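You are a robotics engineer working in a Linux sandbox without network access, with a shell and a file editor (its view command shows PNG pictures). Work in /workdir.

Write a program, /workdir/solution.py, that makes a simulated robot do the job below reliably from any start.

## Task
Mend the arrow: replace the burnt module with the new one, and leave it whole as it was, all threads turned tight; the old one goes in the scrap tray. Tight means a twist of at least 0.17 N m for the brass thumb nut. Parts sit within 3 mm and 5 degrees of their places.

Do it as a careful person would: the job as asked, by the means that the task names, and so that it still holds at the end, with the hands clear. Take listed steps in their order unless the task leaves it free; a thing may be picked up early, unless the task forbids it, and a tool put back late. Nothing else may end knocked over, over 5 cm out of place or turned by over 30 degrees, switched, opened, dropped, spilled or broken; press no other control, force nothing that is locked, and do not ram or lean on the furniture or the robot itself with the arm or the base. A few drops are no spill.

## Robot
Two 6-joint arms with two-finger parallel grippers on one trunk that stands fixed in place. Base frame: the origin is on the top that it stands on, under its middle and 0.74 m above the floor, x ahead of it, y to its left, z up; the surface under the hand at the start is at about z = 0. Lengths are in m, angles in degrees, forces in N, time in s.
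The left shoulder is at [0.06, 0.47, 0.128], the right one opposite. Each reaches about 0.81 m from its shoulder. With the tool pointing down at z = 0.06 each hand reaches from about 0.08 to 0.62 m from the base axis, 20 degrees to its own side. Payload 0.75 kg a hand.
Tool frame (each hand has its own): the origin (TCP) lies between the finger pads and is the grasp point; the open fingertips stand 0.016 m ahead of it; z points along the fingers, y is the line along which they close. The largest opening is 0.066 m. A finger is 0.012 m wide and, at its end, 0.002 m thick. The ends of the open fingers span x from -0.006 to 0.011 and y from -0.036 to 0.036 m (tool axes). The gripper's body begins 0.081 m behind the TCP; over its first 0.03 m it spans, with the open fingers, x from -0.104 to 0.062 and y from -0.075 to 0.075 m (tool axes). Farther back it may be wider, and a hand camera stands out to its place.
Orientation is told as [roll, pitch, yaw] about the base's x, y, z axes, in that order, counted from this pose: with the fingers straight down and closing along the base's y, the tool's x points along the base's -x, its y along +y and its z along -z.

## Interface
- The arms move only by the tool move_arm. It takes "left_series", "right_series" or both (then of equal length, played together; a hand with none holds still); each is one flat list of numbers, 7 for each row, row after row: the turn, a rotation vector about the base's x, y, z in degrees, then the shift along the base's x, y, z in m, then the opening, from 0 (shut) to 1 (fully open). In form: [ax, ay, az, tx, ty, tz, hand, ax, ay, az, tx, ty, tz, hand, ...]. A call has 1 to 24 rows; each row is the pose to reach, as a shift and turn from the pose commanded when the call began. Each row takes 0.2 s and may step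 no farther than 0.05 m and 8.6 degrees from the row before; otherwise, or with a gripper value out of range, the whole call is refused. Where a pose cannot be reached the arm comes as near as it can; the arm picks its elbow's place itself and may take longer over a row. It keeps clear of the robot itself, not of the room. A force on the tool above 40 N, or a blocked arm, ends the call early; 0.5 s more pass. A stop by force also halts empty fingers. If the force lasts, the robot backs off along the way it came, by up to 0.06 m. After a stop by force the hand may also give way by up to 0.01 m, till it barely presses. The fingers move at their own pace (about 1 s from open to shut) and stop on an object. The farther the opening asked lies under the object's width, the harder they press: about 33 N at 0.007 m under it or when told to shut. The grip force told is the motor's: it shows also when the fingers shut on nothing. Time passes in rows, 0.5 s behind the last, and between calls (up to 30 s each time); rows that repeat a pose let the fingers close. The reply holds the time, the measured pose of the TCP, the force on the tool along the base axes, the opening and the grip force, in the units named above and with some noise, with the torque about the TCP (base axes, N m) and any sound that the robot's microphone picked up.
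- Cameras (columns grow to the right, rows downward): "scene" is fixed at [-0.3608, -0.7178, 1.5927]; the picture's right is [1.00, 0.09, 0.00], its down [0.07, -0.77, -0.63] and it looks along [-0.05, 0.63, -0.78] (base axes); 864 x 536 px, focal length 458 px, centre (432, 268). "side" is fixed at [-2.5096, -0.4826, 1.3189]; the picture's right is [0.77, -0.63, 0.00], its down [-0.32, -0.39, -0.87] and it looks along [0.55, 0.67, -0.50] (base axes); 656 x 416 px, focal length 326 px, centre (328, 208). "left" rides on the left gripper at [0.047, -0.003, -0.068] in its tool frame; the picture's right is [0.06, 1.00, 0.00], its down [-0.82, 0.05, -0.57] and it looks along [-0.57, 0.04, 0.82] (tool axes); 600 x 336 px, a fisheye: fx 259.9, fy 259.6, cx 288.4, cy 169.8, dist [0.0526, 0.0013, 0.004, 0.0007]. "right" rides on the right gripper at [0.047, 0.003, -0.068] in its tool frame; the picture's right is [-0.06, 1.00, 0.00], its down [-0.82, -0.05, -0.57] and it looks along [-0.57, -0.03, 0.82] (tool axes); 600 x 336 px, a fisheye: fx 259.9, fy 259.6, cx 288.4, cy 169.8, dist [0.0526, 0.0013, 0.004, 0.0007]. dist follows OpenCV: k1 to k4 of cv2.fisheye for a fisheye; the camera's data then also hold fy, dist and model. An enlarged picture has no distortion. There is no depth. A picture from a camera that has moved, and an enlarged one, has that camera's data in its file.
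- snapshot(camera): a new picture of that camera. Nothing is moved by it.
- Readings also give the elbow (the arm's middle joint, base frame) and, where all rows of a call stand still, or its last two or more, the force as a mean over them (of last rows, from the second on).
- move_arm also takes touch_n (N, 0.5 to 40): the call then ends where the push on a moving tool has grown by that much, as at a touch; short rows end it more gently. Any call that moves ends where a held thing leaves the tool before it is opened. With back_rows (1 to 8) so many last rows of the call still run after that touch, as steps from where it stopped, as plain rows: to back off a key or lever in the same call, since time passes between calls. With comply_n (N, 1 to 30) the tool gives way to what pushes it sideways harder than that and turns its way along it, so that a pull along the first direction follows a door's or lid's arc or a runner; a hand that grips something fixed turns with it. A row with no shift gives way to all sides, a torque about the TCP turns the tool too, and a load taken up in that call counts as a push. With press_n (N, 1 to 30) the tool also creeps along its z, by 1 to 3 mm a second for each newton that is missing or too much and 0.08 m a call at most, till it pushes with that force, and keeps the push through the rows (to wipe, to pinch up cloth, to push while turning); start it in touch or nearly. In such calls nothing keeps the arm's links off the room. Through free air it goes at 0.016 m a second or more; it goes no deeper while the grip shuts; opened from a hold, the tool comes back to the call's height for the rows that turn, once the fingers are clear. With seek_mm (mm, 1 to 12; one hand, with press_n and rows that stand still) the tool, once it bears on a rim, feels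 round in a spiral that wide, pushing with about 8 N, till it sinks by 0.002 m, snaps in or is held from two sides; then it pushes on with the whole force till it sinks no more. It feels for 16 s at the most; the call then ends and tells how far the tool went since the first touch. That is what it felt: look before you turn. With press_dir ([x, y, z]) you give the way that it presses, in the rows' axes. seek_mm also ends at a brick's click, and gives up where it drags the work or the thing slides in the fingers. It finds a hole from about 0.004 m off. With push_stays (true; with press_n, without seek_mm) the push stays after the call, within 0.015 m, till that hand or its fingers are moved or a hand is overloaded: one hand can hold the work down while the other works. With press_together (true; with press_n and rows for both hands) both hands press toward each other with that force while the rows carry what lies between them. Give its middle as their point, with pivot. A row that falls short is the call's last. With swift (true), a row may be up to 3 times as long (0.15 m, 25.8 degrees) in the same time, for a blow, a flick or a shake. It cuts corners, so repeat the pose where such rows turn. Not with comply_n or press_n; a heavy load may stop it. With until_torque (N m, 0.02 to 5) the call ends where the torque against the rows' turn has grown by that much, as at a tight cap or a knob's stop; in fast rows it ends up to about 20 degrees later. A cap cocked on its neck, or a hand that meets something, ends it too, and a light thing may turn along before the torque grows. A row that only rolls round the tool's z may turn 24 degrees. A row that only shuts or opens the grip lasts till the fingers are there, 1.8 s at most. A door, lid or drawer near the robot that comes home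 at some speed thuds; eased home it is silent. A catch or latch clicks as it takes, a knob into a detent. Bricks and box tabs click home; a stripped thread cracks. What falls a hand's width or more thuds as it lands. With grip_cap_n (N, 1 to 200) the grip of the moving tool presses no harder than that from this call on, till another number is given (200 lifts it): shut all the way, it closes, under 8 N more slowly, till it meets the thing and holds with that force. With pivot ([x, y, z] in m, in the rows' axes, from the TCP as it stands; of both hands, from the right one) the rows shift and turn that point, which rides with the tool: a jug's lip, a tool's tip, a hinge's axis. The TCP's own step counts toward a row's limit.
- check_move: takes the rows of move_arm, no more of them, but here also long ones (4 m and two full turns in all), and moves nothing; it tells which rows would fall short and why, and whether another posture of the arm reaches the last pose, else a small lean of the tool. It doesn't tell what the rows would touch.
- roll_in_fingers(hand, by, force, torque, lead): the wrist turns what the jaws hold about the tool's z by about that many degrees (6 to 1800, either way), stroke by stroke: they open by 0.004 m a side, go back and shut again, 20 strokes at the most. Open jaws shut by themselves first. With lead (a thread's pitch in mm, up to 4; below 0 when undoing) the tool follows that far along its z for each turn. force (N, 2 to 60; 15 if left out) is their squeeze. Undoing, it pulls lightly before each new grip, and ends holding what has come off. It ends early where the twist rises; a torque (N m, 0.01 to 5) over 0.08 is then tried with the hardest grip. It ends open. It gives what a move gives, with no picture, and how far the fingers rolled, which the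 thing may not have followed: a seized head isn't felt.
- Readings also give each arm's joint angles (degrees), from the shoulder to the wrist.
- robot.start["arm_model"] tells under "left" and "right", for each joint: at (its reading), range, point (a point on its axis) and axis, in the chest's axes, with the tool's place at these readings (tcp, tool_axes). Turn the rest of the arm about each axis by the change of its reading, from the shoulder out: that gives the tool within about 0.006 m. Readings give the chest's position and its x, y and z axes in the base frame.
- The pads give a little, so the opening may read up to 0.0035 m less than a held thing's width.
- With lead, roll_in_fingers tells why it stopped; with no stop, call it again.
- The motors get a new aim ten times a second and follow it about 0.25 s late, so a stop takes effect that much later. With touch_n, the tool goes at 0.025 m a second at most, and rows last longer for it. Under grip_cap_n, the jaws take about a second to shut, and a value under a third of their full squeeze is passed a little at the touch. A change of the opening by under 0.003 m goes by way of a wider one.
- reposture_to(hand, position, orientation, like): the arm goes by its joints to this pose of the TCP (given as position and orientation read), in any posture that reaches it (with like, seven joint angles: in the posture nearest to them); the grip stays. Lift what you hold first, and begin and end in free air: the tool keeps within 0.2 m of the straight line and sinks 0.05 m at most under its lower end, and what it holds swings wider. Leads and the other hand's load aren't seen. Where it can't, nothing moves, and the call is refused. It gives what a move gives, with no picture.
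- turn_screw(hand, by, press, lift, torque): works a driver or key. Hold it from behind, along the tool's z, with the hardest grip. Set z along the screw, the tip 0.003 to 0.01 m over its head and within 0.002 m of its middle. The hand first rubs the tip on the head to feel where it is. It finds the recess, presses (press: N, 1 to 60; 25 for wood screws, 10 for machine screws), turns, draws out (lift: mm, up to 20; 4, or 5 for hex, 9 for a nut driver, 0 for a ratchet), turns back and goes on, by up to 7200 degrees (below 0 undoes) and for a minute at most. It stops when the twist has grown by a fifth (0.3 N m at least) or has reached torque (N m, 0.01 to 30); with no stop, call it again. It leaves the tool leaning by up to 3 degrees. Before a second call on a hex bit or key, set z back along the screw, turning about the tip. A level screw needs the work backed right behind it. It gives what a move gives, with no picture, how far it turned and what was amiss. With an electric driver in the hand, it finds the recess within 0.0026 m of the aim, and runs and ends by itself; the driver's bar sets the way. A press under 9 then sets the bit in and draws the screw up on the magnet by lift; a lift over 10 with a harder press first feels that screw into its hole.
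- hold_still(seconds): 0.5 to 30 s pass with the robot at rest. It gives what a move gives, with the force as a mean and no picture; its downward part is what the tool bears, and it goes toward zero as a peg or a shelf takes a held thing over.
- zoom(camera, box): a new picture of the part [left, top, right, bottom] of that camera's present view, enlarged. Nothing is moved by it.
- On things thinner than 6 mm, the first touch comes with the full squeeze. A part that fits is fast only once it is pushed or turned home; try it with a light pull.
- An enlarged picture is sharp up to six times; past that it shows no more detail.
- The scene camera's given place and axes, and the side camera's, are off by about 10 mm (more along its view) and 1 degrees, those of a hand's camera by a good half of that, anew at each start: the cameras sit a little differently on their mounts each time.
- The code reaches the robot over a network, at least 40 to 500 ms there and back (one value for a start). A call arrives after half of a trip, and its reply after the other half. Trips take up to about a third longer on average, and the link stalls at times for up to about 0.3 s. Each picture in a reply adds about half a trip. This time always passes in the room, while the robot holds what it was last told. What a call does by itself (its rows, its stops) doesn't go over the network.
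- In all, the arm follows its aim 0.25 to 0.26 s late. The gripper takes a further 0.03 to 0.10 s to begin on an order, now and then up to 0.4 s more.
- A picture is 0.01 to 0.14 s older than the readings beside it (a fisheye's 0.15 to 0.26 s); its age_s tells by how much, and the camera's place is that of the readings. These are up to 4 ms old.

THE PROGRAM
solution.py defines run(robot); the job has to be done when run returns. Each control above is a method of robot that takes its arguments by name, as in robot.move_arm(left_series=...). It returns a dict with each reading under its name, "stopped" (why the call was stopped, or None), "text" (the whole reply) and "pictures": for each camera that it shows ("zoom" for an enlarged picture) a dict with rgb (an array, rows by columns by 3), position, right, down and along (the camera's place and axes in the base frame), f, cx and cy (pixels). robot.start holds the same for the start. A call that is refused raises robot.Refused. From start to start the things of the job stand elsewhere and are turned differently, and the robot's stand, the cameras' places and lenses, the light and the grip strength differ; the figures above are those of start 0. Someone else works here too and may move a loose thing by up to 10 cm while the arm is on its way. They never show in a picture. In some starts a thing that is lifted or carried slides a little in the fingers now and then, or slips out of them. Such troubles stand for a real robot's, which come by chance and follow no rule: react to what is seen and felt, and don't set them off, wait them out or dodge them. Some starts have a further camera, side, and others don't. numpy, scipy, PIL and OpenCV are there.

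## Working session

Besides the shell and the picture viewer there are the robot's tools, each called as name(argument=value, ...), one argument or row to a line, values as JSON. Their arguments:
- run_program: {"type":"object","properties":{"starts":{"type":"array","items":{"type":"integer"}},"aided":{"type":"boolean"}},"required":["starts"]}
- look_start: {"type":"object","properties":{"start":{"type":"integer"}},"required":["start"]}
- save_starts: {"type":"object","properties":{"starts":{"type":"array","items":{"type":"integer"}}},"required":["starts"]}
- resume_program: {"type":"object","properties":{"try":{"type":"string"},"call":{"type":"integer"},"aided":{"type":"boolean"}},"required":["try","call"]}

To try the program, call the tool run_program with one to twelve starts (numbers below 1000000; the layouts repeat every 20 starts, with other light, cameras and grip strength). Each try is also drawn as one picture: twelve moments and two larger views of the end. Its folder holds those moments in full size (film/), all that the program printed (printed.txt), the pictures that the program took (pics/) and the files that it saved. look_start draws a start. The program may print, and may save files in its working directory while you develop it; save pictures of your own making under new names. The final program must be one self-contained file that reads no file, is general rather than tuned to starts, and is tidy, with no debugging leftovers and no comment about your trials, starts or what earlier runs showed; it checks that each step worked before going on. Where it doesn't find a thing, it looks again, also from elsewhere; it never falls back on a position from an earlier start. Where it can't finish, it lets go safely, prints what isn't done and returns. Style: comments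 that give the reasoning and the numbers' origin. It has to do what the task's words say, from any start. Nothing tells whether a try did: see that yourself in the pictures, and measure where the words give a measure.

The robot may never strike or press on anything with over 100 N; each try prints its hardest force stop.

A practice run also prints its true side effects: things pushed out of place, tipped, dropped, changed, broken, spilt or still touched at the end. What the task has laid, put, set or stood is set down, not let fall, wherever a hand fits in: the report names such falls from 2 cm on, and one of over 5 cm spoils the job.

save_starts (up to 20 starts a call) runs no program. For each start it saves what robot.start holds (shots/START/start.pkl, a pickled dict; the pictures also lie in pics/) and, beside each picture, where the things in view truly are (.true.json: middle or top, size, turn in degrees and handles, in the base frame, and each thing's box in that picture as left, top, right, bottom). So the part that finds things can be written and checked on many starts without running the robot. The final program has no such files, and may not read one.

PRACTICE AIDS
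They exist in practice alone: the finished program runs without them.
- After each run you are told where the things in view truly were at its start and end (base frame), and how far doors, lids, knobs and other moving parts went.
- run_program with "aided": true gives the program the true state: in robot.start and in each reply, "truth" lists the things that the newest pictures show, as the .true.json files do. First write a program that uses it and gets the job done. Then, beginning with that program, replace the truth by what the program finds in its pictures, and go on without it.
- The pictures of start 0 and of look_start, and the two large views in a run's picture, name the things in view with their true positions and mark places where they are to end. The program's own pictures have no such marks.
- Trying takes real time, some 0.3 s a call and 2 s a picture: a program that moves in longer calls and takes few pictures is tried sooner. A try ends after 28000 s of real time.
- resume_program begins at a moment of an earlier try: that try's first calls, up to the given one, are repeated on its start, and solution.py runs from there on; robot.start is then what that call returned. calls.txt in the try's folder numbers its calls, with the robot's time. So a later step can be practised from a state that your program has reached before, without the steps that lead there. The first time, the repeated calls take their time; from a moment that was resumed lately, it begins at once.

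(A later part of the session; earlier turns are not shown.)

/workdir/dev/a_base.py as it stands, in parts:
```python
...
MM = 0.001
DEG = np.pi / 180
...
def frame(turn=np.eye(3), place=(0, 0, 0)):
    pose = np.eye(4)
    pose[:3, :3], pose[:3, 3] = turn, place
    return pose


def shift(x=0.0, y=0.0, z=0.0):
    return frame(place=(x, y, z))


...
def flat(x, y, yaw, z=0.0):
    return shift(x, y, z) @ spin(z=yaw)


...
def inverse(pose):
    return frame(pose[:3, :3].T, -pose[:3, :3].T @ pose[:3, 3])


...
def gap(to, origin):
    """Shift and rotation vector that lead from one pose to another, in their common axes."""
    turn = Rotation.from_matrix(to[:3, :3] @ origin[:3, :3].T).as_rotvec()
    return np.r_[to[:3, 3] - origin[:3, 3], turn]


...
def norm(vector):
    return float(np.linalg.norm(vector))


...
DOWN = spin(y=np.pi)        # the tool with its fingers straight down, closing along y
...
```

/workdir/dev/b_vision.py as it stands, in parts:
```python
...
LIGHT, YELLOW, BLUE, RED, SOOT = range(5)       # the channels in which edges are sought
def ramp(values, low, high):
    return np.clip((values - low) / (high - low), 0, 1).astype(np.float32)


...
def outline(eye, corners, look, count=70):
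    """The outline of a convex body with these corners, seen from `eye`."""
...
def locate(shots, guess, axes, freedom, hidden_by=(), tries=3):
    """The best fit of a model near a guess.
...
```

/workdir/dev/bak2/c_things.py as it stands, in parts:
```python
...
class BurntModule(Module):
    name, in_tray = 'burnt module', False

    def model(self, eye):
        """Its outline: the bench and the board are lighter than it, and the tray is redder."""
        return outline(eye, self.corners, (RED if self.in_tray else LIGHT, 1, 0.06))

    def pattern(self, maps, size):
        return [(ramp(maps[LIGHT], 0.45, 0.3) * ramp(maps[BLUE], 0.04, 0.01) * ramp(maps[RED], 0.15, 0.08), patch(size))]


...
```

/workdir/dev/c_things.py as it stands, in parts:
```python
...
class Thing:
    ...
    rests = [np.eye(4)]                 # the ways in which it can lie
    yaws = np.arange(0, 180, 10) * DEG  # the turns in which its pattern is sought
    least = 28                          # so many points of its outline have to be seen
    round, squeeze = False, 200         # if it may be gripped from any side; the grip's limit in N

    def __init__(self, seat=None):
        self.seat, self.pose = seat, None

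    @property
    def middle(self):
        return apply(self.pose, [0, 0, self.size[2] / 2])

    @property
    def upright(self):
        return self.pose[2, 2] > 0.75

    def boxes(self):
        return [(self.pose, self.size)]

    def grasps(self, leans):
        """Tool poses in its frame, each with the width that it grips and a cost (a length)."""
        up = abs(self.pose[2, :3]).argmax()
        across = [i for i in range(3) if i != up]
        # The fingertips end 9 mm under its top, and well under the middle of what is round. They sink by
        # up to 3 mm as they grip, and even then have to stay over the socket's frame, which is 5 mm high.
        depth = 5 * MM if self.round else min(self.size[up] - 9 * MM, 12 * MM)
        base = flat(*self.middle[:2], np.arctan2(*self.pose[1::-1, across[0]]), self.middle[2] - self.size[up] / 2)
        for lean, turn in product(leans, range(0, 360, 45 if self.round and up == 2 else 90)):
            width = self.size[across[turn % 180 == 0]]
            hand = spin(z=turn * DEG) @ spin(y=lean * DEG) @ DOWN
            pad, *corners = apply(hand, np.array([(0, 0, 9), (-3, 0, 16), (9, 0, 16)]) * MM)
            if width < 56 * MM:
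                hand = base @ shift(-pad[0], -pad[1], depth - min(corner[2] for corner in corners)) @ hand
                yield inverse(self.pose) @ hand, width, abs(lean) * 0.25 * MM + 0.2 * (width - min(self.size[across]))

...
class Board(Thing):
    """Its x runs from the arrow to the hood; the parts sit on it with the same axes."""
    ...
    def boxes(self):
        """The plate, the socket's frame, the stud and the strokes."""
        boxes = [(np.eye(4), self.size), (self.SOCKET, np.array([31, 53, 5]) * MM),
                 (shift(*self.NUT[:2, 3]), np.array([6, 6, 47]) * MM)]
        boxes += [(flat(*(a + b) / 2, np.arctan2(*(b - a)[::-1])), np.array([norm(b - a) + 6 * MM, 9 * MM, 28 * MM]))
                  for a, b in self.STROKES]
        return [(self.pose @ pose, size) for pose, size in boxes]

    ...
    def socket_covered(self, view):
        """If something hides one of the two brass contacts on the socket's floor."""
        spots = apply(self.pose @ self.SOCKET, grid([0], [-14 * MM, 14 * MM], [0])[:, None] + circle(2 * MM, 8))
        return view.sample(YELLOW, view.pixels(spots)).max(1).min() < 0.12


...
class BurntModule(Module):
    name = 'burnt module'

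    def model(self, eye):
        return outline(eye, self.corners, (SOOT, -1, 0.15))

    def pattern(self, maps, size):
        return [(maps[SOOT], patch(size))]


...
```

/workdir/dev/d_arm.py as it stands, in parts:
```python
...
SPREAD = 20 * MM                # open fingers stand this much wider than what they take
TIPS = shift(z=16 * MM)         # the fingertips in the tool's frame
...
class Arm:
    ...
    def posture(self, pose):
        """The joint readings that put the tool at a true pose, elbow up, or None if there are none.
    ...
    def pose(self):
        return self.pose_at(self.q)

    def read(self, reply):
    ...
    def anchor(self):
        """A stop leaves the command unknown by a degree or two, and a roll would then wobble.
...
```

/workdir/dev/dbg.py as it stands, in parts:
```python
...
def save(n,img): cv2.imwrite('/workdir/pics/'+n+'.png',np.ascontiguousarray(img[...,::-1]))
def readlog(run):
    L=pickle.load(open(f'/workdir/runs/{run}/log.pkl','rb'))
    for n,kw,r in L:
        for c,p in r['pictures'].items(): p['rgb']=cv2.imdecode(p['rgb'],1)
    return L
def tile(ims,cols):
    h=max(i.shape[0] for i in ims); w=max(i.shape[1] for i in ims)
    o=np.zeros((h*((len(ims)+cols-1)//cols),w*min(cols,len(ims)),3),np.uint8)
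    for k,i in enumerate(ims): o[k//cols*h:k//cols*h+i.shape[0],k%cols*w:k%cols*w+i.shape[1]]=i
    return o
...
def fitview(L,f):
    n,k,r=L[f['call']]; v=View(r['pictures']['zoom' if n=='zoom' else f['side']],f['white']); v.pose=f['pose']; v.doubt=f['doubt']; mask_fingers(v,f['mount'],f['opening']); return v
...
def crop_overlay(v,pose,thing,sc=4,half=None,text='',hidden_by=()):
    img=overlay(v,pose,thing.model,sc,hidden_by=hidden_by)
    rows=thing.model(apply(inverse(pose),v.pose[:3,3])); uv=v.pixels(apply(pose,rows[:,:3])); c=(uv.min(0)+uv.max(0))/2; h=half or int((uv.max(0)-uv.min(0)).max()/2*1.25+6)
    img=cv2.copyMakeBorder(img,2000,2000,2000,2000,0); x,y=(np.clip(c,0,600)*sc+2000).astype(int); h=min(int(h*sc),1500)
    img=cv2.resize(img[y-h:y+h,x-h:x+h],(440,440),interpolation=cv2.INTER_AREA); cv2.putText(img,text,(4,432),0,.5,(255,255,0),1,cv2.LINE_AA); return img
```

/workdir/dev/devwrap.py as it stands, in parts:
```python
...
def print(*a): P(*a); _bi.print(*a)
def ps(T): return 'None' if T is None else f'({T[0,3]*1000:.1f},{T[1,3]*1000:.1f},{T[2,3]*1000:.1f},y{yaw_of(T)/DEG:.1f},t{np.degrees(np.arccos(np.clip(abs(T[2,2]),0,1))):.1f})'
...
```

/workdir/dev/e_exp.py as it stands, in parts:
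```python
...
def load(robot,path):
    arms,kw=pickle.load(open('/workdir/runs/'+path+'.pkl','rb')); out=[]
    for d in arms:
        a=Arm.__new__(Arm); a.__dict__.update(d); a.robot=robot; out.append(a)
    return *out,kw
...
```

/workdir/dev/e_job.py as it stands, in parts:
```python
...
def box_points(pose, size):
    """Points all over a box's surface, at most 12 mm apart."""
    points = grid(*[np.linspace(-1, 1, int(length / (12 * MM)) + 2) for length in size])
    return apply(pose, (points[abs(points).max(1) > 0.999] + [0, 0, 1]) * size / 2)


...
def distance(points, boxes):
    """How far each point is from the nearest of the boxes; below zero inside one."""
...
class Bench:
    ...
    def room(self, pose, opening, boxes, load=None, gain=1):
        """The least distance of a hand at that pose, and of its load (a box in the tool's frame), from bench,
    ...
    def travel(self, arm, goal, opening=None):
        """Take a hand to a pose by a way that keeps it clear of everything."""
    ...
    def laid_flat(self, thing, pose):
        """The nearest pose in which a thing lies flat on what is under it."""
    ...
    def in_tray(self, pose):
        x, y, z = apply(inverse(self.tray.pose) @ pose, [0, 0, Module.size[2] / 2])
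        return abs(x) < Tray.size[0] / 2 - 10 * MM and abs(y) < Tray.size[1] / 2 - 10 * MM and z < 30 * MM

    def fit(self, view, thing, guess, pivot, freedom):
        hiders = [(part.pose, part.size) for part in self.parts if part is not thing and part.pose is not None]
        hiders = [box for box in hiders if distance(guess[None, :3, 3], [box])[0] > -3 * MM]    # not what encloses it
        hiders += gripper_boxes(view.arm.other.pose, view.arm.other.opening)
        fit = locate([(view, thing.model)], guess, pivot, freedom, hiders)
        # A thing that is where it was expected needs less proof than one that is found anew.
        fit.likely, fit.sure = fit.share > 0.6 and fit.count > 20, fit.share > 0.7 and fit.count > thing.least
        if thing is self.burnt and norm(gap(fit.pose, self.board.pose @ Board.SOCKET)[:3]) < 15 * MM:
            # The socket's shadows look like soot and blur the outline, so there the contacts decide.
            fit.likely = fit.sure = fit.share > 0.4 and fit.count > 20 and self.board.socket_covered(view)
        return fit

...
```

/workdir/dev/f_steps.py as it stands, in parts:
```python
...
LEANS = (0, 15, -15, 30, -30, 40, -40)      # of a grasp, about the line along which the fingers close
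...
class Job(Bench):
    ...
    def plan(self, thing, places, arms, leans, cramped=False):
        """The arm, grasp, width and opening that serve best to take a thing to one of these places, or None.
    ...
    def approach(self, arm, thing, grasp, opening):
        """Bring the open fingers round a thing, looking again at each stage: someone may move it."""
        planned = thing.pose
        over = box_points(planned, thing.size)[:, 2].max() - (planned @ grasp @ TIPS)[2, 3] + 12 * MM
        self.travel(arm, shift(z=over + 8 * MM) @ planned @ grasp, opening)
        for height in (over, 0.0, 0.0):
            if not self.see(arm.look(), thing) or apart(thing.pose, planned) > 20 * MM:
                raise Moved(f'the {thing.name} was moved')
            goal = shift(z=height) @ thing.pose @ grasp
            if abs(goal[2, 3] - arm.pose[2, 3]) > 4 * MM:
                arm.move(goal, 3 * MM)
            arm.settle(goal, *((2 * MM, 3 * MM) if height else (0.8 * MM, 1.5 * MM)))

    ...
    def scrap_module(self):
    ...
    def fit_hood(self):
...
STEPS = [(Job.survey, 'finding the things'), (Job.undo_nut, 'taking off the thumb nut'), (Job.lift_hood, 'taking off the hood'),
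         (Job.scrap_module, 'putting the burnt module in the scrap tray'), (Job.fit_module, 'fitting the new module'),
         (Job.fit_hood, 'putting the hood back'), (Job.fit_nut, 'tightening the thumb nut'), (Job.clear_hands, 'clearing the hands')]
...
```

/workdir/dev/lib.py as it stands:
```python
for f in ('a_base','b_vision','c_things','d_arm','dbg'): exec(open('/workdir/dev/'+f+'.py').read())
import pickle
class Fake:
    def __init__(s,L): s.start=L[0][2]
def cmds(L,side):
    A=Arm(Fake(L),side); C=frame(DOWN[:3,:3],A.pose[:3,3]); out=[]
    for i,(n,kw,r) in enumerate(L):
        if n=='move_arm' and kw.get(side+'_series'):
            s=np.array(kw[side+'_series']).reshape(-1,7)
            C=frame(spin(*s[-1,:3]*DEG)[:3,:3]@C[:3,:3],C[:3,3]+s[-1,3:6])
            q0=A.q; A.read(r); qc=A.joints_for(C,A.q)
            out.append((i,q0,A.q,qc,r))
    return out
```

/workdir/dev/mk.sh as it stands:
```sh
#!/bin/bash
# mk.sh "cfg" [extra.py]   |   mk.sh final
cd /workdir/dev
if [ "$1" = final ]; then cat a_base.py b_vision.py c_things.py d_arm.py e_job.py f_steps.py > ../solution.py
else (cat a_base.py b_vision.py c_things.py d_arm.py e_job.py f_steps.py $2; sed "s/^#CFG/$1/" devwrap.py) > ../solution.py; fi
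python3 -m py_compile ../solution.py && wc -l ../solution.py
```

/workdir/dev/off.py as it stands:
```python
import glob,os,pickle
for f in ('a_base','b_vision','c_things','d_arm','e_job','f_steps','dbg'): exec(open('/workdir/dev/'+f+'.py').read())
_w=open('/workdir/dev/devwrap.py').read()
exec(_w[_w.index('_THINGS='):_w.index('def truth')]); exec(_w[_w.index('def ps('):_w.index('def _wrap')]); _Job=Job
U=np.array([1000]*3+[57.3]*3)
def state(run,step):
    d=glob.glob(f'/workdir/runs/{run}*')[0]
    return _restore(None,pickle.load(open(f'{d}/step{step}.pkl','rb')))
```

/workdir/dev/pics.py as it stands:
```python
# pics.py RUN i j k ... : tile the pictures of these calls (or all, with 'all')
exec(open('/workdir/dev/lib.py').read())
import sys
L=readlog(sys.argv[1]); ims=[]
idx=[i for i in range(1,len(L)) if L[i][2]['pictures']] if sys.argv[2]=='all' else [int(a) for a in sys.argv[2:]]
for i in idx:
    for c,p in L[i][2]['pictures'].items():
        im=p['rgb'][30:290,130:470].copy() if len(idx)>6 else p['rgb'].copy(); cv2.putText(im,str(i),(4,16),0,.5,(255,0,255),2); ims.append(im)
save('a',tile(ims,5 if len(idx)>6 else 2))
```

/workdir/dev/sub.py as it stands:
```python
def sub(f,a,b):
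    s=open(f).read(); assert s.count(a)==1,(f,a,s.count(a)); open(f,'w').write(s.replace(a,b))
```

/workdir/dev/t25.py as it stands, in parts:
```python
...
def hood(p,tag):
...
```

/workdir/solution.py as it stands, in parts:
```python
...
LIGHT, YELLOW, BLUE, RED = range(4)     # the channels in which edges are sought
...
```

```bash
cd /workdir/dev; python3 - <<'E'
exec(open('sub.py').read())
sub('e_job.py','''        if thing is self.burnt and norm(gap(fit.pose, self.board.pose @ Board.SOCKET)[:3]) < 15 * MM:
            # The socket's shadows look like soot and blur the outline, so there the contacts decide.
            fit.likely = fit.sure = fit.share > 0.4 and fit.count > 20 and self.board.socket_covered(view)
''','''        if thing is self.burnt and norm(gap(fit.pose, self.board.pose @ Board.SOCKET)[:3]) < 15 * MM and fit.pose[2, 2] > 0.75:
            # The socket's shadows look like soot and blur the outline, so there the contacts decide.
            fit.likely = fit.sure = fit.share > 0.3 and self.board.socket_covered(view)
''')
sub('c_things.py',"""    name = 'burnt module'
""","""    name, least = 'burnt module', 42        # a shadow beside the hood has half of its outline
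""")
E
cat x13.py; grep -a "CHAOS\|RECOVER\|Trying\|plan \|FOUND\|Stopped" ../runs/042_start300/trace.txt | cut -c1-420 | tail -22 | head -12;  grep -a "CHAOS\|RECOVER\|Trying\|plan \|FOUND\|Stopped" ../runs/042_start318/trace.txt | cut -c1-420 | head -16
```

```text
def _exp(j):
    for a in j.arms:
        a.read(j.robot.start); a.command=a.q.copy(); a.lead=np.zeros(6); a.adrift=True; a.anchor()
    j.nut.seat=None; j.nut.pose=flat(.33,.097,0)
    j.undo_nut()
STEPS[1]=(_exp,'exp')
[391] RECOVER [('arrow sig', [0.177, 0.194, 0.024], -134.0, 0), ('grey hood', [0.127, 0.145, 0.034], -136.0, 21), ('new modul', [0.136, 0.13, 0.022], -135.0, 0), ('brass thu', [0.161, 0.019, 0.007], -107.0, 0), ('burnt mod', [0.339, -0.052, 0.014], 166.0, 0), ('marked cl', [0.27, -0.53, 0.005], -90.0, 0), ('scrap tra', [0.339, -0.049, 0.012], 135.0, 0)] 
[393] FOUND hood (120.0,142.7,21.0,y-136.5,t20.4) back 0.416 
[393] plan hood 1 places -> None 
[393] plan hood 80 places -> None <5s>
[393] plan hood 1 places -> None 
[393] plan hood 80 places -> None <4s>
[393] Trying again: the hood cannot be gripped where it lies.
[393] RECOVER [('arrow sig', [0.177, 0.194, 0.024], -134.0, 0), ('grey hood', [0.127, 0.145, 0.034], -136.0, 21), ('new modul', [0.136, 0.13, 0.022], -135.0, 0), ('brass thu', [0.161, 0.019, 0.007], -107.0, 0), ('burnt mod', [0.339, -0.052, 0.014], 166.0, 0), ('marked cl', [0.27, -0.53, 0.005], -90.0, 0), ('scrap tra', [0.339, -0.049, 0.012], 135.0, 0)] 
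[395] FOUND hood (120.3,142.8,21.3,y-136.6,t20.3) back 0.416 
[395] plan hood 1 places -> None 
[395] plan hood 80 places -> None <5s>
[395] plan hood 1 places -> None 
[6] FOUND sign (128.5,204.8,0.2,y-90.4,t1.8) back 0.360 
[46] FOUND scrap tray (338.7,199.7,0.6,y117.0,t0.2) back 0.414 
[48] FOUND new module (297.3,6.6,1.3,y-135.4,t0.4) back 0.414 
[53] FOUND thumb nut (98.3,131.1,40.1,y-89.2,t0.3) back 0.414 
[150] CHAOS drop thumb nut (240.4,141.9,54.2,y-160.4,t0.5)
[151] Trying again: the thumb nut slipped out of the fingers.
[154] RECOVER [('arrow sig', [0.129, 0.21, 0.024], -90.0, 0), ('grey hood', [0.129, 0.136, 0.026], -90.0, 0), ('new modul', [0.309, 0.011, 0.01], -135.0, 0), ('brass thu', [0.208, 0.151, 0.007], -10.0, 0), ('scrap tra', [0.347, 0.204, 0.012], 118.0, 0), ('marked cl', [0.27, -0.43, 0.005], -90.0, 0), ('gel glue ', [0.385, -0.625, 0.061], -90.0, 0)] 
[156] FOUND thumb nut (198.1,149.1,0.8,y-172.5,t0.2) back 0.414 
[156] plan thumb nut 80 places -> left (-2.3,-0.0,22.8,y-0.0,t14.8) 
[177] plan hood 80 places -> left (-0.0,-0.0,28.0,y90.0,t0.1) 
[186] CHAOS drop hood (117.9,137.1,59.5,y-90.6,t0.4)
[187] Trying again: the hood slipped out of the fingers.
[189] RECOVER [('arrow sig', [0.129, 0.21, 0.024], -90.0, 0), ('grey hood', [0.13, 0.136, 0.033], -91.0, 8), ('new modul', [0.309, 0.011, 0.01], -135.0, 0), ('brass thu', [0.25, 0.102, 0.007], -9.0, 0), ('marked cl', [0.27, -0.43, 0.005], -90.0, 0), ('scrap tra', [0.347, 0.204, 0.012], 118.0, 0), ('gel glue ', [0.385, -0.625, 0.061], -90.0, 0)] 
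[191] FOUND hood (119.3,134.0,19.2,y-91.6,t7.7) back 0.414 
[191] plan hood 80 places -> left (1.2,-1.4,27.9,y90.0,t7.7) 
[237] CHAOS drop burnt module (338.2,202.8,44.5,y-70.5,t0.5)
```

```bash
cd /workdir/dev; cat > t73.py <<'E'
exec(open('off.py').read())
j=state('042_start300',4); F=pickle.load(open('/workdir/runs/042_start300/fits.pkl','rb'))
f=max((f for f in F if f['call']==393 and f['thing']=='hood'),key=lambda f:f['share'])
j.hood.pose=f['fit']; j.hood.seat=None
print(gap(inverse(j.board.pose)@j.hood.pose,Board.HOOD)*U)
for g,w,c in j.hood.grasps(LEANS):
    T=j.hood.pose@g; q=j.left.posture(T)
    print(ps(T@DOWN),w,None if q is None else (q/DEG).round(),[round(j.room(T,w+SPREAD,b,gain=6)*1000,1) for b in (j.board.boxes(),j.new.boxes(),j.nut.boxes(),j.boxes(j.hood))])
print(j.plan(j.hood,[j.board.pose@Board.HOOD],[j.left],LEANS))
E
python3 t73.py; python3 pics.py 042_start300 393 395
```

```text
[  0.84  -1.3    7.58  -0.36 -20.42  -1.98]
(123.5,146.0,48.1,y-46.5,t0.0) 0.048 [ 78.   5. 120.   1.  54.  33.] [np.float64(43.9), np.float64(54.5), np.float64(87.1), np.float64(43.9)]
(123.5,146.0,48.1,y133.5,t0.0) 0.048 [  78.    5.  120.    1.   54. -147.] [np.float64(43.9), np.float64(54.5), np.float64(87.1), np.float64(43.9)]
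(125.1,144.4,48.3,y-46.5,t15.0) 0.048 [ 74.  14. 110.   9.  70.  25.] [np.float64(47.8), np.float64(47.3), np.float64(78.8), np.float64(47.3)]
(121.9,147.7,48.3,y133.5,t15.0) 0.048 [  84.   -1.  130.  -13.   40. -131.] [np.float64(39.2), np.float64(53.1), np.float64(78.8), np.float64(39.2)]
(121.9,147.7,49.9,y-46.5,t15.0) 0.048 [ 84.  -1. 130. -13.  40.  49.] [np.float64(40.3), np.float64(54.7), np.float64(80.5), np.float64(40.3)]
(125.1,144.4,49.9,y133.5,t15.0) 0.048 [  74.   13.  110.    9.   70. -155.] [np.float64(49.5), np.float64(48.8), np.float64(80.5), np.float64(48.8)]
(126.6,142.8,47.4,y-46.5,t30.0) 0.048 [ 71.  23. 100.  13.  85.  21.] [np.float64(40.8), np.float64(37.7), np.float64(61.6), np.float64(37.7)]
(120.4,149.3,47.4,y133.5,t30.0) 0.048 [ 91.  -4. 139. -43.  30. -98.] [np.float64(35.3), np.float64(50.9), np.float64(64.8), np.float64(35.3)]
(120.4,149.3,50.4,y-46.5,t30.0) 0.048 [ 91.  -5. 139. -42.  31.  80.] [np.float64(37.1), np.float64(53.7), np.float64(70.8), np.float64(37.1)]
(126.6,142.8,50.4,y133.5,t30.0) 0.048 [  71.   22.  100.   13.   85. -159.] [np.float64(43.6), np.float64(40.5), np.float64(69.5), np.float64(40.5)]
(127.5,141.8,46.3,y-46.5,t40.0) 0.048 [69. 29. 94. 16. 94. 20.] [np.float64(36.0), np.float64(31.4), np.float64(38.4), np.float64(31.4)]
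(119.6,150.2,46.3,y133.5,t40.0) 0.048 [ 97.  -4. 144. -70.  31. -68.] [np.float64(33.4), np.float64(38.4), np.float64(38.4), np.float64(33.4)]
(119.6,150.2,50.1,y-46.5,t40.0) 0.048 [ 97.  -4. 144. -68.  32. 110.] [np.float64(35.1), np.float64(52.1), np.float64(56.5), np.float64(35.1)]
(127.5,141.8,50.1,y133.5,t40.0) 0.048 [  69.   29.   93.   16.   95. -160.] [np.float64(39.2), np.float64(34.5), np.float64(56.0), np.float64(34.5)]
None
```

View /workdir/pics/a.png

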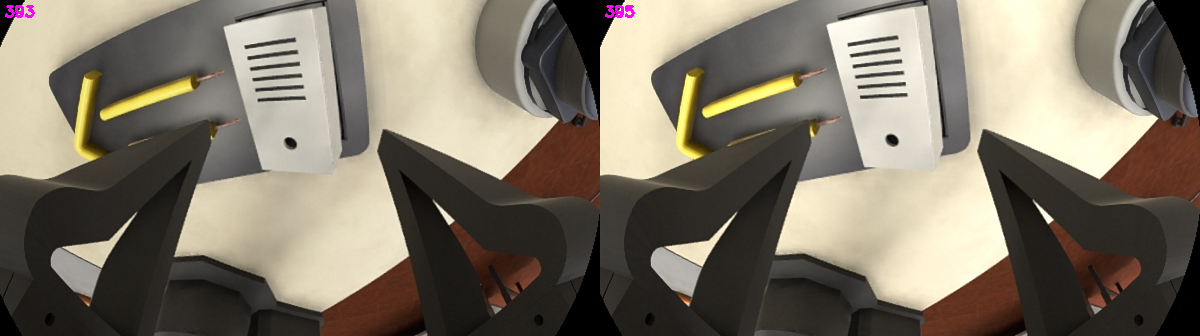

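```bash
cd /workdir/dev; python3 - <<'E'
exec(open('sub.py').read())
sub('c_things.py','''    def boxes(self):
        return [(self.pose, self.size)]

    def grasps(self, leans):
        """Tool poses in its frame, each with the width that it grips and a cost (a length)."""
        up = abs(self.pose[2, :3]).argmax()
        across = [i for i in range(3) if i != up]
''','''    @property
    def top(self):
        """The way out of the face that is uppermost, in its own frame."""
        up = abs(self.pose[2, :3]).argmax()
        return np.eye(3)[up] * np.sign(self.pose[2, up])

    def boxes(self):
        return [(self.pose, self.size)]

    def grasps(self, leans):
        """Tool poses in its frame, each with the width that it grips and a cost (a length)."""
        up, across = abs(self.top).argmax(), np.flatnonzero(self.top == 0)
''')
sub('c_things.py','''        base = flat(*self.middle[:2], np.arctan2(*self.pose[1::-1, across[0]]), self.middle[2] - self.size[up] / 2)
''','''        x = np.eye(3)[across[0]]
        base = frame(np.c_[x, np.cross(self.top, x), self.top], [0, 0, self.size[2] / 2] - self.top * self.size / 2)
''')
sub('c_things.py','''                yield inverse(self.pose) @ hand, width,''','''                yield hand, width,''')
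sub('f_steps.py','''        planned = thing.pose
        over = box_points(planned, thing.size)[:, 2].max() - (planned @ grasp @ TIPS)[2, 3] + 12 * MM
        self.travel(arm, shift(z=over + 8 * MM) @ planned @ grasp, opening)
''','''        planned, top = thing.pose, thing.top
        over = ((box_points(np.eye(4), thing.size) - (grasp @ TIPS)[:3, 3]) @ top).max() + 12 * MM
        self.travel(arm, planned @ shift(*top * (over + 8 * MM)) @ grasp, opening)
''')
sub('f_steps.py','''            goal = shift(z=height) @ thing.pose @ grasp
''','''            goal = thing.pose @ shift(*top * height) @ grasp
''')
E
python3 t73.py | cut -c1-60 | tail -8; python3 dry.py 0 7 12 2>&1 | tail -30
cat > x14.py <<'E'


def _resync(j):
    for a in j.arms:
        a.read(j.robot.start); a.load=None; a.command=a.q.copy(); a.lead=np.zeros(6); a.adrift=True; a.anchor()
def _exp(j):
    _resync(j)
    j.hood.seat=None; j.hood.pose=flat(.125,.14,-134*DEG,.012)
    j.fit_hood()
STEPS[5]=(_exp,'exp')
E
./mk.sh "RESUME=('042_start300',4);UNTIL=5" x14.py
```

```text
[  0.84  -1.3    7.58  -0.36 -20.42  -1.98]
Traceback (most recent call last):
  File "/workdir/dev/dry.py", line 49, in <module>
    for f,w in STEPS[1:]: getattr(j,f.__name__)(); j.log.append('|')
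                          ~~~~~~~~~~~~~~~~~~~~~^^
  File "<string>", line 328, in lift_hood
  File "<string>", line 168, in park
  File "<string>", line 162, in bring
  File "<string>", line 187, in persist
  File "<string>", line 160, in action
  File "<string>", line 142, in take
  File "<string>", line 60, in plan
  File "<string>", line 95, in grasps
ValueError: The truth value of an array with more than one element is ambiguous. Use a.any() or a.all()
2010 ../solution.pyTraceback (most recent call last):
  File "/workdir/dev/t73.py", line 6, in <module>
    for g,w,c in j.hood.grasps(LEANS):
                 ~~~~~~~~~~~~~^^^^^^^
  File "<string>", line 95, in grasps
ValueError: The truth value of an array with more than one element is ambiguous. Use a.any() or a.all()
```

```bash
cd /workdir/dev; python3 - <<'E'
exec(open('sub.py').read())
sub('c_things.py','''        up, across = abs(self.top).argmax(), np.flatnonzero(self.top == 0)
''','''        up, across = abs(self.top).argmax(), [i for i in range(3) if not self.top[i]]
''')
E
python3 t73.py | cut -c1-60 | tail -8; python3 dry.py 0 7 12 2>&1 | tail -30 | cut -c1-400;./mk.sh "RESUME=('042_start300',4);UNTIL=5" x14.py
```

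```text
(130.6,144.8,45.5,y-62.7,t43.9) 0.048 [ 62.  27. 100.  27.  
(122.6,153.2,45.5,y149.9,t44.3) 0.048 [ 86.  -8. 153.  59. -
(123.6,154.1,49.1,y-30.1,t44.3) 0.048 [ 85.  -9. 153.  62. -
(131.5,145.7,49.1,y117.3,t43.9) 0.048 None [np.float64(17.9)
(<__main__.Arm object at 0x7f58f579ba10>, array([[-0.  , -1.
       [-1.  ,  0.  ,  0.  , -0.  ],
       [-0.  ,  0.  , -1.  ,  0.03],
       [ 0.  ,  0.  ,  0.  ,  1.  ]]), np.float64(0.048), np
0 stroke290 thum:l0 | hood:l0 | burn:l30 | new :l0 | hood:l0 | thum:l0 | | 8s
7 stroke290 thum:l0 | hood:l0 | burn:l30 | new :l30 | hood:l0 | thum:l0 | | 11s
12 stroke290 thum:l0 | hood:l0 | burn:l30 | new :l30 | hood:l0 | thum:l0 | | 10s
2010 ../solution.py
```

resume_program(
  try="042_start300",
  call=391,
  aided=true,
)

```text
start 300: the program ran to its end; ended at 880 s after 51 calls; force stops 0; side effects: none; picture: runs/043_start300/film.png
truly, at the start (base frame, m): arrow sign board middle [0.179, 0.191, 0.024], turned -132.0 degrees; grey hood middle [0.129, 0.135, 0.026], turned -132.0 degrees; new module middle [0.17, -0.061, 0.01], turned 155.0 degrees; scrap tray top [0.339, -0.049, 0.004], turned 135.0 degrees; scrap tray middle [0.339, -0.049, 0.012], turned 135.0 degrees; arrow sign leaflet middle [0.557, 0.044, 0.133], turned -93.0 degrees; yellow neon reel middle [0.545, 0.405, 0.018], turned -138.0 degrees; orange neon arc middle [0.225, 0.714, 0.008], turned 180.0 degrees; blue neon vee middle [0.294, -0.315, 0.008], turned -86.0 degrees; long blue neon stroke middle [0.195, -0.315, 0.008], turned -93.0 degrees; orange neon curl middle [0.391, -0.34, 0.008], turned -98.0 degrees; orange neon reel middle [0.575, 0.69, 0.018], turned -138.0 degrees
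truly, at the end (base frame, m): arrow sign board middle [0.177, 0.194, 0.024], turned -134.0 degrees; grey hood middle [0.125, 0.14, 0.026], turned -134.0 degrees; new module middle [0.136, 0.13, 0.022], turned -135.0 degrees; brass thumb nut middle [0.161, 0.019, 0.007], turned -107.0 degrees; burnt module middle [0.339, -0.052, 0.014], turned 166.0 degrees; scrap tray top [0.339, -0.049, 0.004], turned 135.0 degrees; marked clear plate middle [0.27, -0.53, 0.005], turned -90.0 degrees; blue neon vee middle [0.294, -0.315, 0.008], turned -86.0 degrees; long blue neon stroke middle [0.195, -0.315, 0.008], turned -93.0 degrees; orange neon curl middle [0.391, -0.34, 0.008], turned -98.0 degrees; scrap tray middle [0.339, -0.049, 0.012], turned 135.0 degrees; gel glue bottle middle [0.385, -0.725, 0.061], turned -90.0 degrees; cocktail sign leaflet middle [0.569, -0.53, 0.133], turned -90.0 degrees; arrow sign leaflet middle [0.557, 0.044, 0.133], turned -93.0 degrees
The arrow is mended.
```

```bash
cd /workdir/dev; cat > x15.py <<'E'


def _resync(j):
    for a in j.arms:
        a.read(j.robot.start); a.load=None; a.command=a.q.copy(); a.lead=np.zeros(6); a.adrift=True; a.anchor()
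def _exp(j):
    _resync(j)
    j.burnt.seat=None; j.burnt.pose=j.laid_flat(j.burnt,flat(.2874,.0358,-158*DEG,.012))
    j.scrap_module()
STEPS[3]=(_exp,'exp')
E
./mk.sh "RESUME=('042_start303',2);UNTIL=3" x15.py
```

```text
2010 ../solution.py
```

resume_program(
  try="042_start303",
  call=257,
  aided=true,
)

```text
start 303: the program ran to its end; ended at 582 s after 28 calls; force stops 0; side effects: none; picture: runs/044_start303/film.png
truly, at the start (base frame, m): arrow sign board middle [0.318, 0.133, 0.024], turned -135.0 degrees; grey hood middle [0.266, 0.079, 0.026], turned -135.0 degrees; new module middle [0.174, -0.166, 0.01], turned -113.0 degrees; brass thumb nut middle [0.248, 0.097, 0.047], turned -135.0 degrees; scrap tray top [0.345, -0.115, 0.004], turned -90.0 degrees; scrap tray middle [0.345, -0.115, 0.012], turned -90.0 degrees; blue neon vee middle [0.295, -0.315, 0.008], turned -86.0 degrees; arrow sign leaflet middle [0.567, 0.019, 0.133], turned -91.0 degrees; orange neon curl middle [0.392, -0.34, 0.008], turned -98.0 degrees; long blue neon stroke middle [0.195, -0.315, 0.008], turned -93.0 degrees; yellow neon reel middle [0.545, 0.405, 0.018], turned -138.0 degrees
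truly, at the end (base frame, m): arrow sign board middle [0.318, 0.133, 0.024], turned -135.0 degrees; grey hood middle [0.098, 0.142, 0.014], turned -135.0 degrees; new module middle [0.174, -0.166, 0.01], turned -113.0 degrees; brass thumb nut middle [0.218, 0.203, 0.007], turned -56.0 degrees; burnt module middle [0.346, -0.114, 0.014], turned -122.0 degrees; scrap tray top [0.345, -0.115, 0.004], turned -90.0 degrees; scrap tray middle [0.345, -0.115, 0.012], turned -90.0 degrees; blue neon vee middle [0.295, -0.315, 0.008], turned -86.0 degrees; orange neon curl middle [0.392, -0.34, 0.008], turned -98.0 degrees; arrow sign leaflet middle [0.567, 0.019, 0.133], turned -91.0 degrees; long blue neon stroke middle [0.195, -0.315, 0.008], turned -93.0 degrees; orange neon arc middle [0.225, 0.714, 0.008], turned -180.0 degrees; yellow neon reel middle [0.545, 0.405, 0.018], turned -138.0 degrees; marked clear plate middle [0.27, -0.53, 0.005], turned -90.0 degrees; orange neon reel middle [0.575, 0.69, 0.018], turned -138.0 degrees
The arrow is mended.
```

```bash
cd /workdir/dev; grep -av "settle" ../runs/044_start303/trace.txt | cut -c1-170 | head -60
```

```text
[0] ===== _exp
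[3] travel left (287.4,35.8,110.0,y-72.1,t0.0) miss [ 0.19  0.27 -7.07  0.9   0.4  -0.12] q [64. 31. 71. -6. 81. -7.] sag [ 0.02 -1.62  0.18  0.06 -0.25  0.09] 
[4]   fit#3 burnt module 0.57/40 (292.3,47.0,15.2,y-141.2,t12.7) d=[ 4.93 11.23  1.83 -4.6  11.93 16.48] s=1.6 
[4]   fit#4 burnt module 0.51/36 (290.6,56.0,14.7,y135.9,t0.0) d=[-5.35  1.95  1.31  0.    0.04 -4.1 ] s=0.9 
[4]   fit#6 burnt module 0.41/29 (295.6,54.3,0.3,y135.8,t2.0) d=[-0.44  0.35  0.28 -1.99  0.47 -4.22] s=3.6 
[4]   fit#11 burnt module 0.63/44 (282.6,65.4,36.1,y41.5,t89.9) d=[-2.14  5.27 -0.31  0.07  0.01 -8.5 ] s=1.0 
[4]   fit#12 burnt module 0.50/35 (279.4,54.4,35.7,y127.4,t90.0) d=[-2.36  2.4  -0.68  0.02  0.03 -4.12] s=1.2 
[4]   fit#13 burnt module 0.64/45 (285.1,63.4,23.3,y38.9,t87.9) d=[  0.37   3.29   0.35   4.75  -1.83 -10.98] s=1.4 
[5] travel left (288.9,58.3,110.0,y47.8,t0.0) miss [-2.24  1.64  0.76  0.    0.24 -0.08] q [ 63.  25.  78.  -5.  78. 111.] sag [-0.04 -1.17 -0.39 -0.15 -0.24  0.16] 
[6]   fit#16 burnt module 0.47/33 (283.2,61.1,13.8,y-136.7,t0.1) d=[-4.18 25.29  0.4   0.1   0.01 21.3 ] s=1.6 
[6]   fit#17 burnt module 0.47/33 (288.0,66.3,25.6,y104.0,t90.0) d=[-2.15 -1.33  0.23  0.02  0.    0.14] s=1.6 
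[6]   fit#18 burnt module 0.77/54 (280.8,60.8,19.7,y-135.7,t11.1) d=[-6.56 24.97  6.3  -3.48 10.58 21.95] s=1.2 
[6] FOUND burnt module (283.2,61.1,13.8,y-136.7,t0.1) back 0.478 <11s>
[6] plan burnt module 18 places -> right (0.0,2.3,26.2,y90.0,t15.0) 
[7] travel left (260.0,446.5,220.0,y0.0,t0.0) miss [-0.95 -0.51  3.78  0.2  -1.    0.29] q [  9. -30. 118.  -6.  91.  10.] sag [-0.53 -0.35 -0.23  0.17 -0.27 -0.62] 
[8] travel right (284.8,59.3,68.2,y-46.7,t15.1) miss [ -0.63  -3.59 -13.98  -1.2    0.35   0.34] q [ 62.  47.  50.  14.  80. 111.] sag [ 0.03 -0.86 -1.64  0.18  0.57  0.5
[9]   fit#19 burnt module 0.53/37 (283.2,62.6,15.0,y-138.9,t0.0) d=[-0.01  1.52  1.58  0.03 -0.01 -2.19] s=0.8 
[9]   fit#20 burnt module 0.60/42 (290.9,71.3,25.7,y54.7,t90.0) d=[ 0.53  2.42  0.27  0.03 -0.02 -0.09] s=0.5 
[9]   fit#21 burnt module 0.76/53 (283.0,62.8,17.4,y-139.8,t5.6) d=[-0.25  1.7   3.61 -3.48 -4.47 -3.17] s=1.2 
[9]   fit#22 burnt module 0.47/33 (283.0,62.1,14.0,y-141.5,t0.0) d=[-0.2   1.06  0.59 -0.   -0.   -4.84] s=1.1 
[9]   fit#24 burnt module 0.77/54 (283.0,62.8,17.4,y-139.8,t5.4) d=[-0.27  1.75  3.61 -3.29 -4.4  -3.19] s=1.1 
[11]   fit#25 burnt module 0.51/36 (281.5,63.9,13.9,y-141.4,t0.0) d=[-1.7   1.33  0.51  0.03  0.03 -2.53] s=1.1 
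[11]   fit#26 burnt module 0.61/43 (287.7,68.4,25.9,y-102.7,t90.0) d=[-1.26 -1.43  0.56 -0.03  0.01  0.12] s=0.5 
[11]   fit#27 burnt module 0.81/57 (283.0,62.1,17.9,y-140.4,t8.3) d=[-0.24 -0.44  2.97 -7.21 -4.13 -1.41] s=1.4 
[13]   fit#28 burnt module 0.49/34 (282.2,63.3,13.8,y-141.5,t0.0) d=[-0.15 -0.    0.39 -0.01  0.   -1.2 ] s=0.8 
[13]   fit#29 burnt module 0.47/33 (288.0,68.3,24.8,y-161.4,t90.0) d=[-1.6  -0.93 -0.62 -0.01  0.03 -0.05] s=0.6 
[13]   fit#30 burnt module 0.80/56 (282.4,62.4,17.1,y-140.7,t8.4) d=[-0.56  0.22 -0.84 -0.92  1.85 -0.31] s=0.9 
[13]   fit#31 burnt module 0.49/34 (282.2,63.3,13.8,y-141.5,t0.0) d=[-0.16 -0.    0.38 -0.01 -0.   -1.21] s=0.8 
[13]   fit#32 burnt module 0.47/33 (288.0,68.3,24.8,y147.3,t90.0) d=[-1.6  -0.94 -0.63  0.01  0.01 -0.06] s=0.6 
[13]   fit#33 burnt module 0.80/56 (282.4,62.4,17.1,y-140.7,t8.4) d=[-0.57  0.22 -0.84 -0.9   1.88 -0.31] s=0.9 
[17] GRIP burnt module right 0.023 (283.1,61.9,41.3,y-51.4,t14.6) 
[19]   fit#34 burnt module 0.57/27 (281.0,62.2,30.1,y-141.5,t0.4) d=[-0.72  0.24  0.82 -0.03  0.01 -0.05] s=0.8 
[19]   fit#35 burnt module 0.87/40 (282.3,61.0,32.4,y-140.6,t6.5) d=[ 0.6  -0.98  3.18 -5.2  -3.66  0.97] s=0.5 
[19]   held True [  5.61  -0.03 -23.72] tilt 21.0 
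[20] travel right (348.7,-118.1,73.2,y-31.3,t21.0) miss [ 3.74  2.08  5.81  0.6  -0.83 -0.01] q [42. 27. 82. 21. 77. 71.] sag [ 0.03 -1.33 -0.34  0.1   0.12  0.13] 
[21]   fit#36 scrap tray 1.00/64 (346.0,-116.1,-2.4,y90.3,t0.1) d=[ 0.05  0.18 -2.4   0.13  0.05 -0.15] s=0.4 
[22]   fit#37 burnt module 0.96/44 (350.3,-114.1,54.3,y-120.5,t1.3) d=[ 0.23 -0.1  -0.45 -0.34 -0.46  0.08] s=0.4 
[22]   held True [  5.99  -0.01 -24.05] tilt 21.5 
[24]   set_down 9.2 -> (349.4,-117.2,27.6,y-31.4,t21.8) F [3.8 2.3 9.4] load (346.7,-115.2,3.1,y-120.8,t0.6) 
[28]   fit#38 burnt module 0.71/50 (347.1,-115.0,2.2,y-121.6,t0.0) d=[ 0.33  0.06  0.55  0.02 -0.   -0.7 ] s=0.7 
[28]   fit#39 burnt module 0.46/32 (352.1,-104.6,13.6,y95.1,t90.0) d=[-0.02  2.25 -0.01  0.05  0.   -0.15] s=1.6 
[28]   fit#40 burnt module 0.80/56 (346.9,-114.4,2.7,y-121.4,t2.1) d=[ 0.15  0.61  1.09  2.01  0.46 -0.54] s=1.2 
[28]   fit#41 burnt module 0.73/51 (347.1,-114.9,2.3,y-121.5,t0.0) d=[ 0.29  0.08  0.66  0.01 -0.   -0.69] s=0.7 
[28]   fit#42 burnt module 0.46/32 (352.0,-104.6,13.7,y111.4,t90.0) d=[-0.01  2.23  0.06  0.01  0.   -0.17] s=1.7 
[28]   fit#43 burnt module 0.80/56 (346.9,-114.4,2.7,y-121.4,t2.1) d=[ 0.16  0.62  1.09  2.06  0.43 -0.54] s=1.2 
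[28] CHECKPOINT 3 _exp [('arrow sig', [0.318, 0.133, 0.024], -135.0, 0), ('grey hood', [0.098, 0.142, 0.014], -135.0, 0), ('new modul', [0.174, -0.166, 0.01], -113.0, 0),
[28] The arrow is mended.
```

```bash
cd /workdir/dev; cat > t74.py <<'E'
exec(open('off.py').read())
V=[]
for d in sorted(glob.glob('/workdir/runs/04[024]_*')):
    run=os.path.basename(d); F=pickle.load(open(f'{d}/fits.pkl','rb')); first={}
    for f in F:
        if f['thing']=='burnt module': first.setdefault(f['call'],[]).append(f)
    if not first: continue
    L=readlog(run)
    for c in list(first)[-2:]:
        f=max(first[c],key=lambda f:f['share'])
        if f['share']>.7: V.append((run,c,f,fitview(L,f)))
    del L
def variants(v):
    l,b,r=v.channels[[LIGHT,BLUE,RED]]; bb=cv2.GaussianBlur(b,(0,0),.7); rr=cv2.GaussianBlur(r,(0,0),.7)
    base=ramp(l,.75,.45)*ramp(bb/(l+.05),.14,0)
    return [base*ramp(r,.2,.1),base*ramp(r/(l+.05),.55,.3),base*ramp(rr/(l+.05),.5,.2),ramp(l,.9,.5)*ramp(bb/(l+.05),.2,0)*ramp(rr/(l+.05),.5,.2)]
R=[];ims=[]
for run,c,f,v in V:
    o=[]; hid=[b for b in f['hiders'] if distance(f['guess'][None,:3,3],[b])[0]>-.003]
    for s in variants(v):
        v.channels[SOOT]=s; g=locate([(v,BurntModule().model)],f['guess'],f['pivot'],f['freedom'],hid); o.append(g.share)
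    R.append([f['share']]+o); print(run[9:],c,f['attrs'].get('in_tray'),np.array(R[-1]),gap(g.pose,f['fit'])[:3]*1000)
    if o[2]<.87: ims.append(cv2.resize(crop_overlay(v,g.pose,BurntModule(),text=f'{run} {c}'),(330,330)))
print(np.mean(R,0),np.min(R,0)); save('a',tile(ims,5))
E
python3 t74.py
```

```text
201 222 False [0.76 0.98 0.91 0.89 0.89] [ 0.06  0.37 -0.95]
201 228 True [0.97 0.93 0.63 0.79 0.8 ] [-0.2   0.34 -0.36]
202 234 False [1.   1.   0.98 1.   1.  ] [ 1.63 -0.91 -1.12]
202 240 True [1.   0.94 0.99 0.93 0.91] [ 1.05 -0.56 -0.81]
204 213 False [0.92 1.   0.85 0.83 0.81] [ 0.35 -0.56 -0.13]
204 219 True [1.   0.97 0.94 0.87 0.89] [ 1.26 -1.02 -1.44]
205 226 False [0.84 1.   1.   1.   1.  ] [ 0.48 -1.3  -0.77]
205 232 True [0.99 0.83 0.9  0.84 0.89] [ 0.22 -1.05 -0.87]
207 232 True [1.   0.97 0.87 0.86 0.87] [ 0.2   0.2  -0.99]
208 222 False [0.76 0.89 0.96 0.93 0.91] [-0.19  0.1  -0.32]
208 228 True [1.   0.97 0.74 0.81 0.9 ] [0.2  0.06 0.79]
210 230 False [0.84 0.93 0.84 0.91 0.93] [-0.   -0.   -0.79]
210 236 True [1.   0.79 0.66 0.73 0.74] [ 0.37 -0.05  1.13]
211 222 False [0.96 0.94 0.96 0.98 0.96] [ 0.69 -0.98 -0.54]
211 228 True [1.   1.   0.91 0.96 0.96] [ 0.64 -0.91 -0.86]
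213 225 False [0.89 0.91 0.91 0.89 0.87] [ 0.02  0.02 -1.35]
213 231 True [0.89 0.89 0.8  0.81 0.9 ] [ 0.01  0.01 -0.06]
214 222 False [0.88 0.86 0.88 0.96 0.94] [-0.39 -2.14 -1.16]
214 228 True [1.   1.   0.91 0.87 0.9 ] [-0.02 -1.06 -1.09]
217 231 False [0.92 1.   0.98 0.85 0.81] [-0.53 -0.51 -0.11]
217 237 True [1.   0.87 0.8  0.74 0.74] [-0.91 -1.33 -1.05]
300 295 False [0.96 0.98 0.98 0.96 0.94] [-0.23 -1.63 -0.83]
300 301 True [1.   0.81 0.9  0.83 0.81] [-0.08 -1.26 -1.13]
303 936 True [1.   0.96 0.67 0.93 0.94] [-0.38 -0.21  0.94]
306 382 False [0.98 0.96 0.94 0.94 0.94] [ 0.68  0.56 -0.54]
306 388 True [1.   1.   0.96 0.96 0.96] [ 1.01  0.67 -0.97]
309 298 False [0.92 1.   1.   1.   1.  ] [-0.61  0.36 -0.59]
309 305 True [1.   0.93 0.7  0.76 0.7 ] [-0.64  0.22  1.51]
315 319 False [0.98 0.96 0.96 0.79 0.73] [ 0.56  0.39 -0.39]
315 325 True [1.   0.84 0.99 0.81 0.79] [ 1.16  0.69 -0.98]
316 298 False [0.92 1.   0.88 0.84 0.84] [-0.29 -0.13 -0.25]
316 304 True [1.   0.87 0.61 0.73 0.74] [-0.13 -0.33  0.02]
318 255 False [0.94 1.   1.   1.   1.  ] [ 0.69  0.62 -0.72]
318 261 True [1.   1.   0.91 0.91 0.93] [ 0.95  0.61 -1.01]
319 301 False [0.9  1.   1.   1.   0.98] [ 0.73 -0.38 -0.46]
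319 307 True [1.   0.99 0.99 0.99 0.99] [ 0.63 -0.41 -0.75]
303 22 None [0.96 0.96 0.8  0.84 0.84] [-0.3   0.32 -0.61]
303 28 None [0.8  0.8  0.77 0.79 0.86] [-0.62  1.44  0.16]
[0.95 0.94 0.88 0.88 0.88] [0.76 0.79 0.61 0.73 0.7 ]
```

```bash
cd /workdir/dev; python3 - <<'E'
exec(open('sub.py').read())
sub('c_things.py',"""    name, least = 'burnt module', 42        # a shadow beside the hood has half of its outline

    def model(self, eye):
        return outline(eye, self.corners, (SOOT, -1, 0.15))
""","""    name, in_tray = 'burnt module', False
    least = 42          # a shadow beside the hood has half of its outline

    def model(self, eye):
        return outline(eye, self.corners, (RED, 1, 0.06) if self.in_tray else (SOOT, -1, 0.15))
""")
sub('e_job.py','''    def fit(self, view, thing, guess, pivot, freedom):
''','''    def fit(self, view, thing, guess, pivot, freedom):
        if thing is self.burnt:
            thing.in_tray = self.in_tray(guess)
''')
E
mkdir -p bak3; cp ?_*.py devwrap.py bak3/; ./mk.sh ""
```

```text
2003 ../solution.py
```

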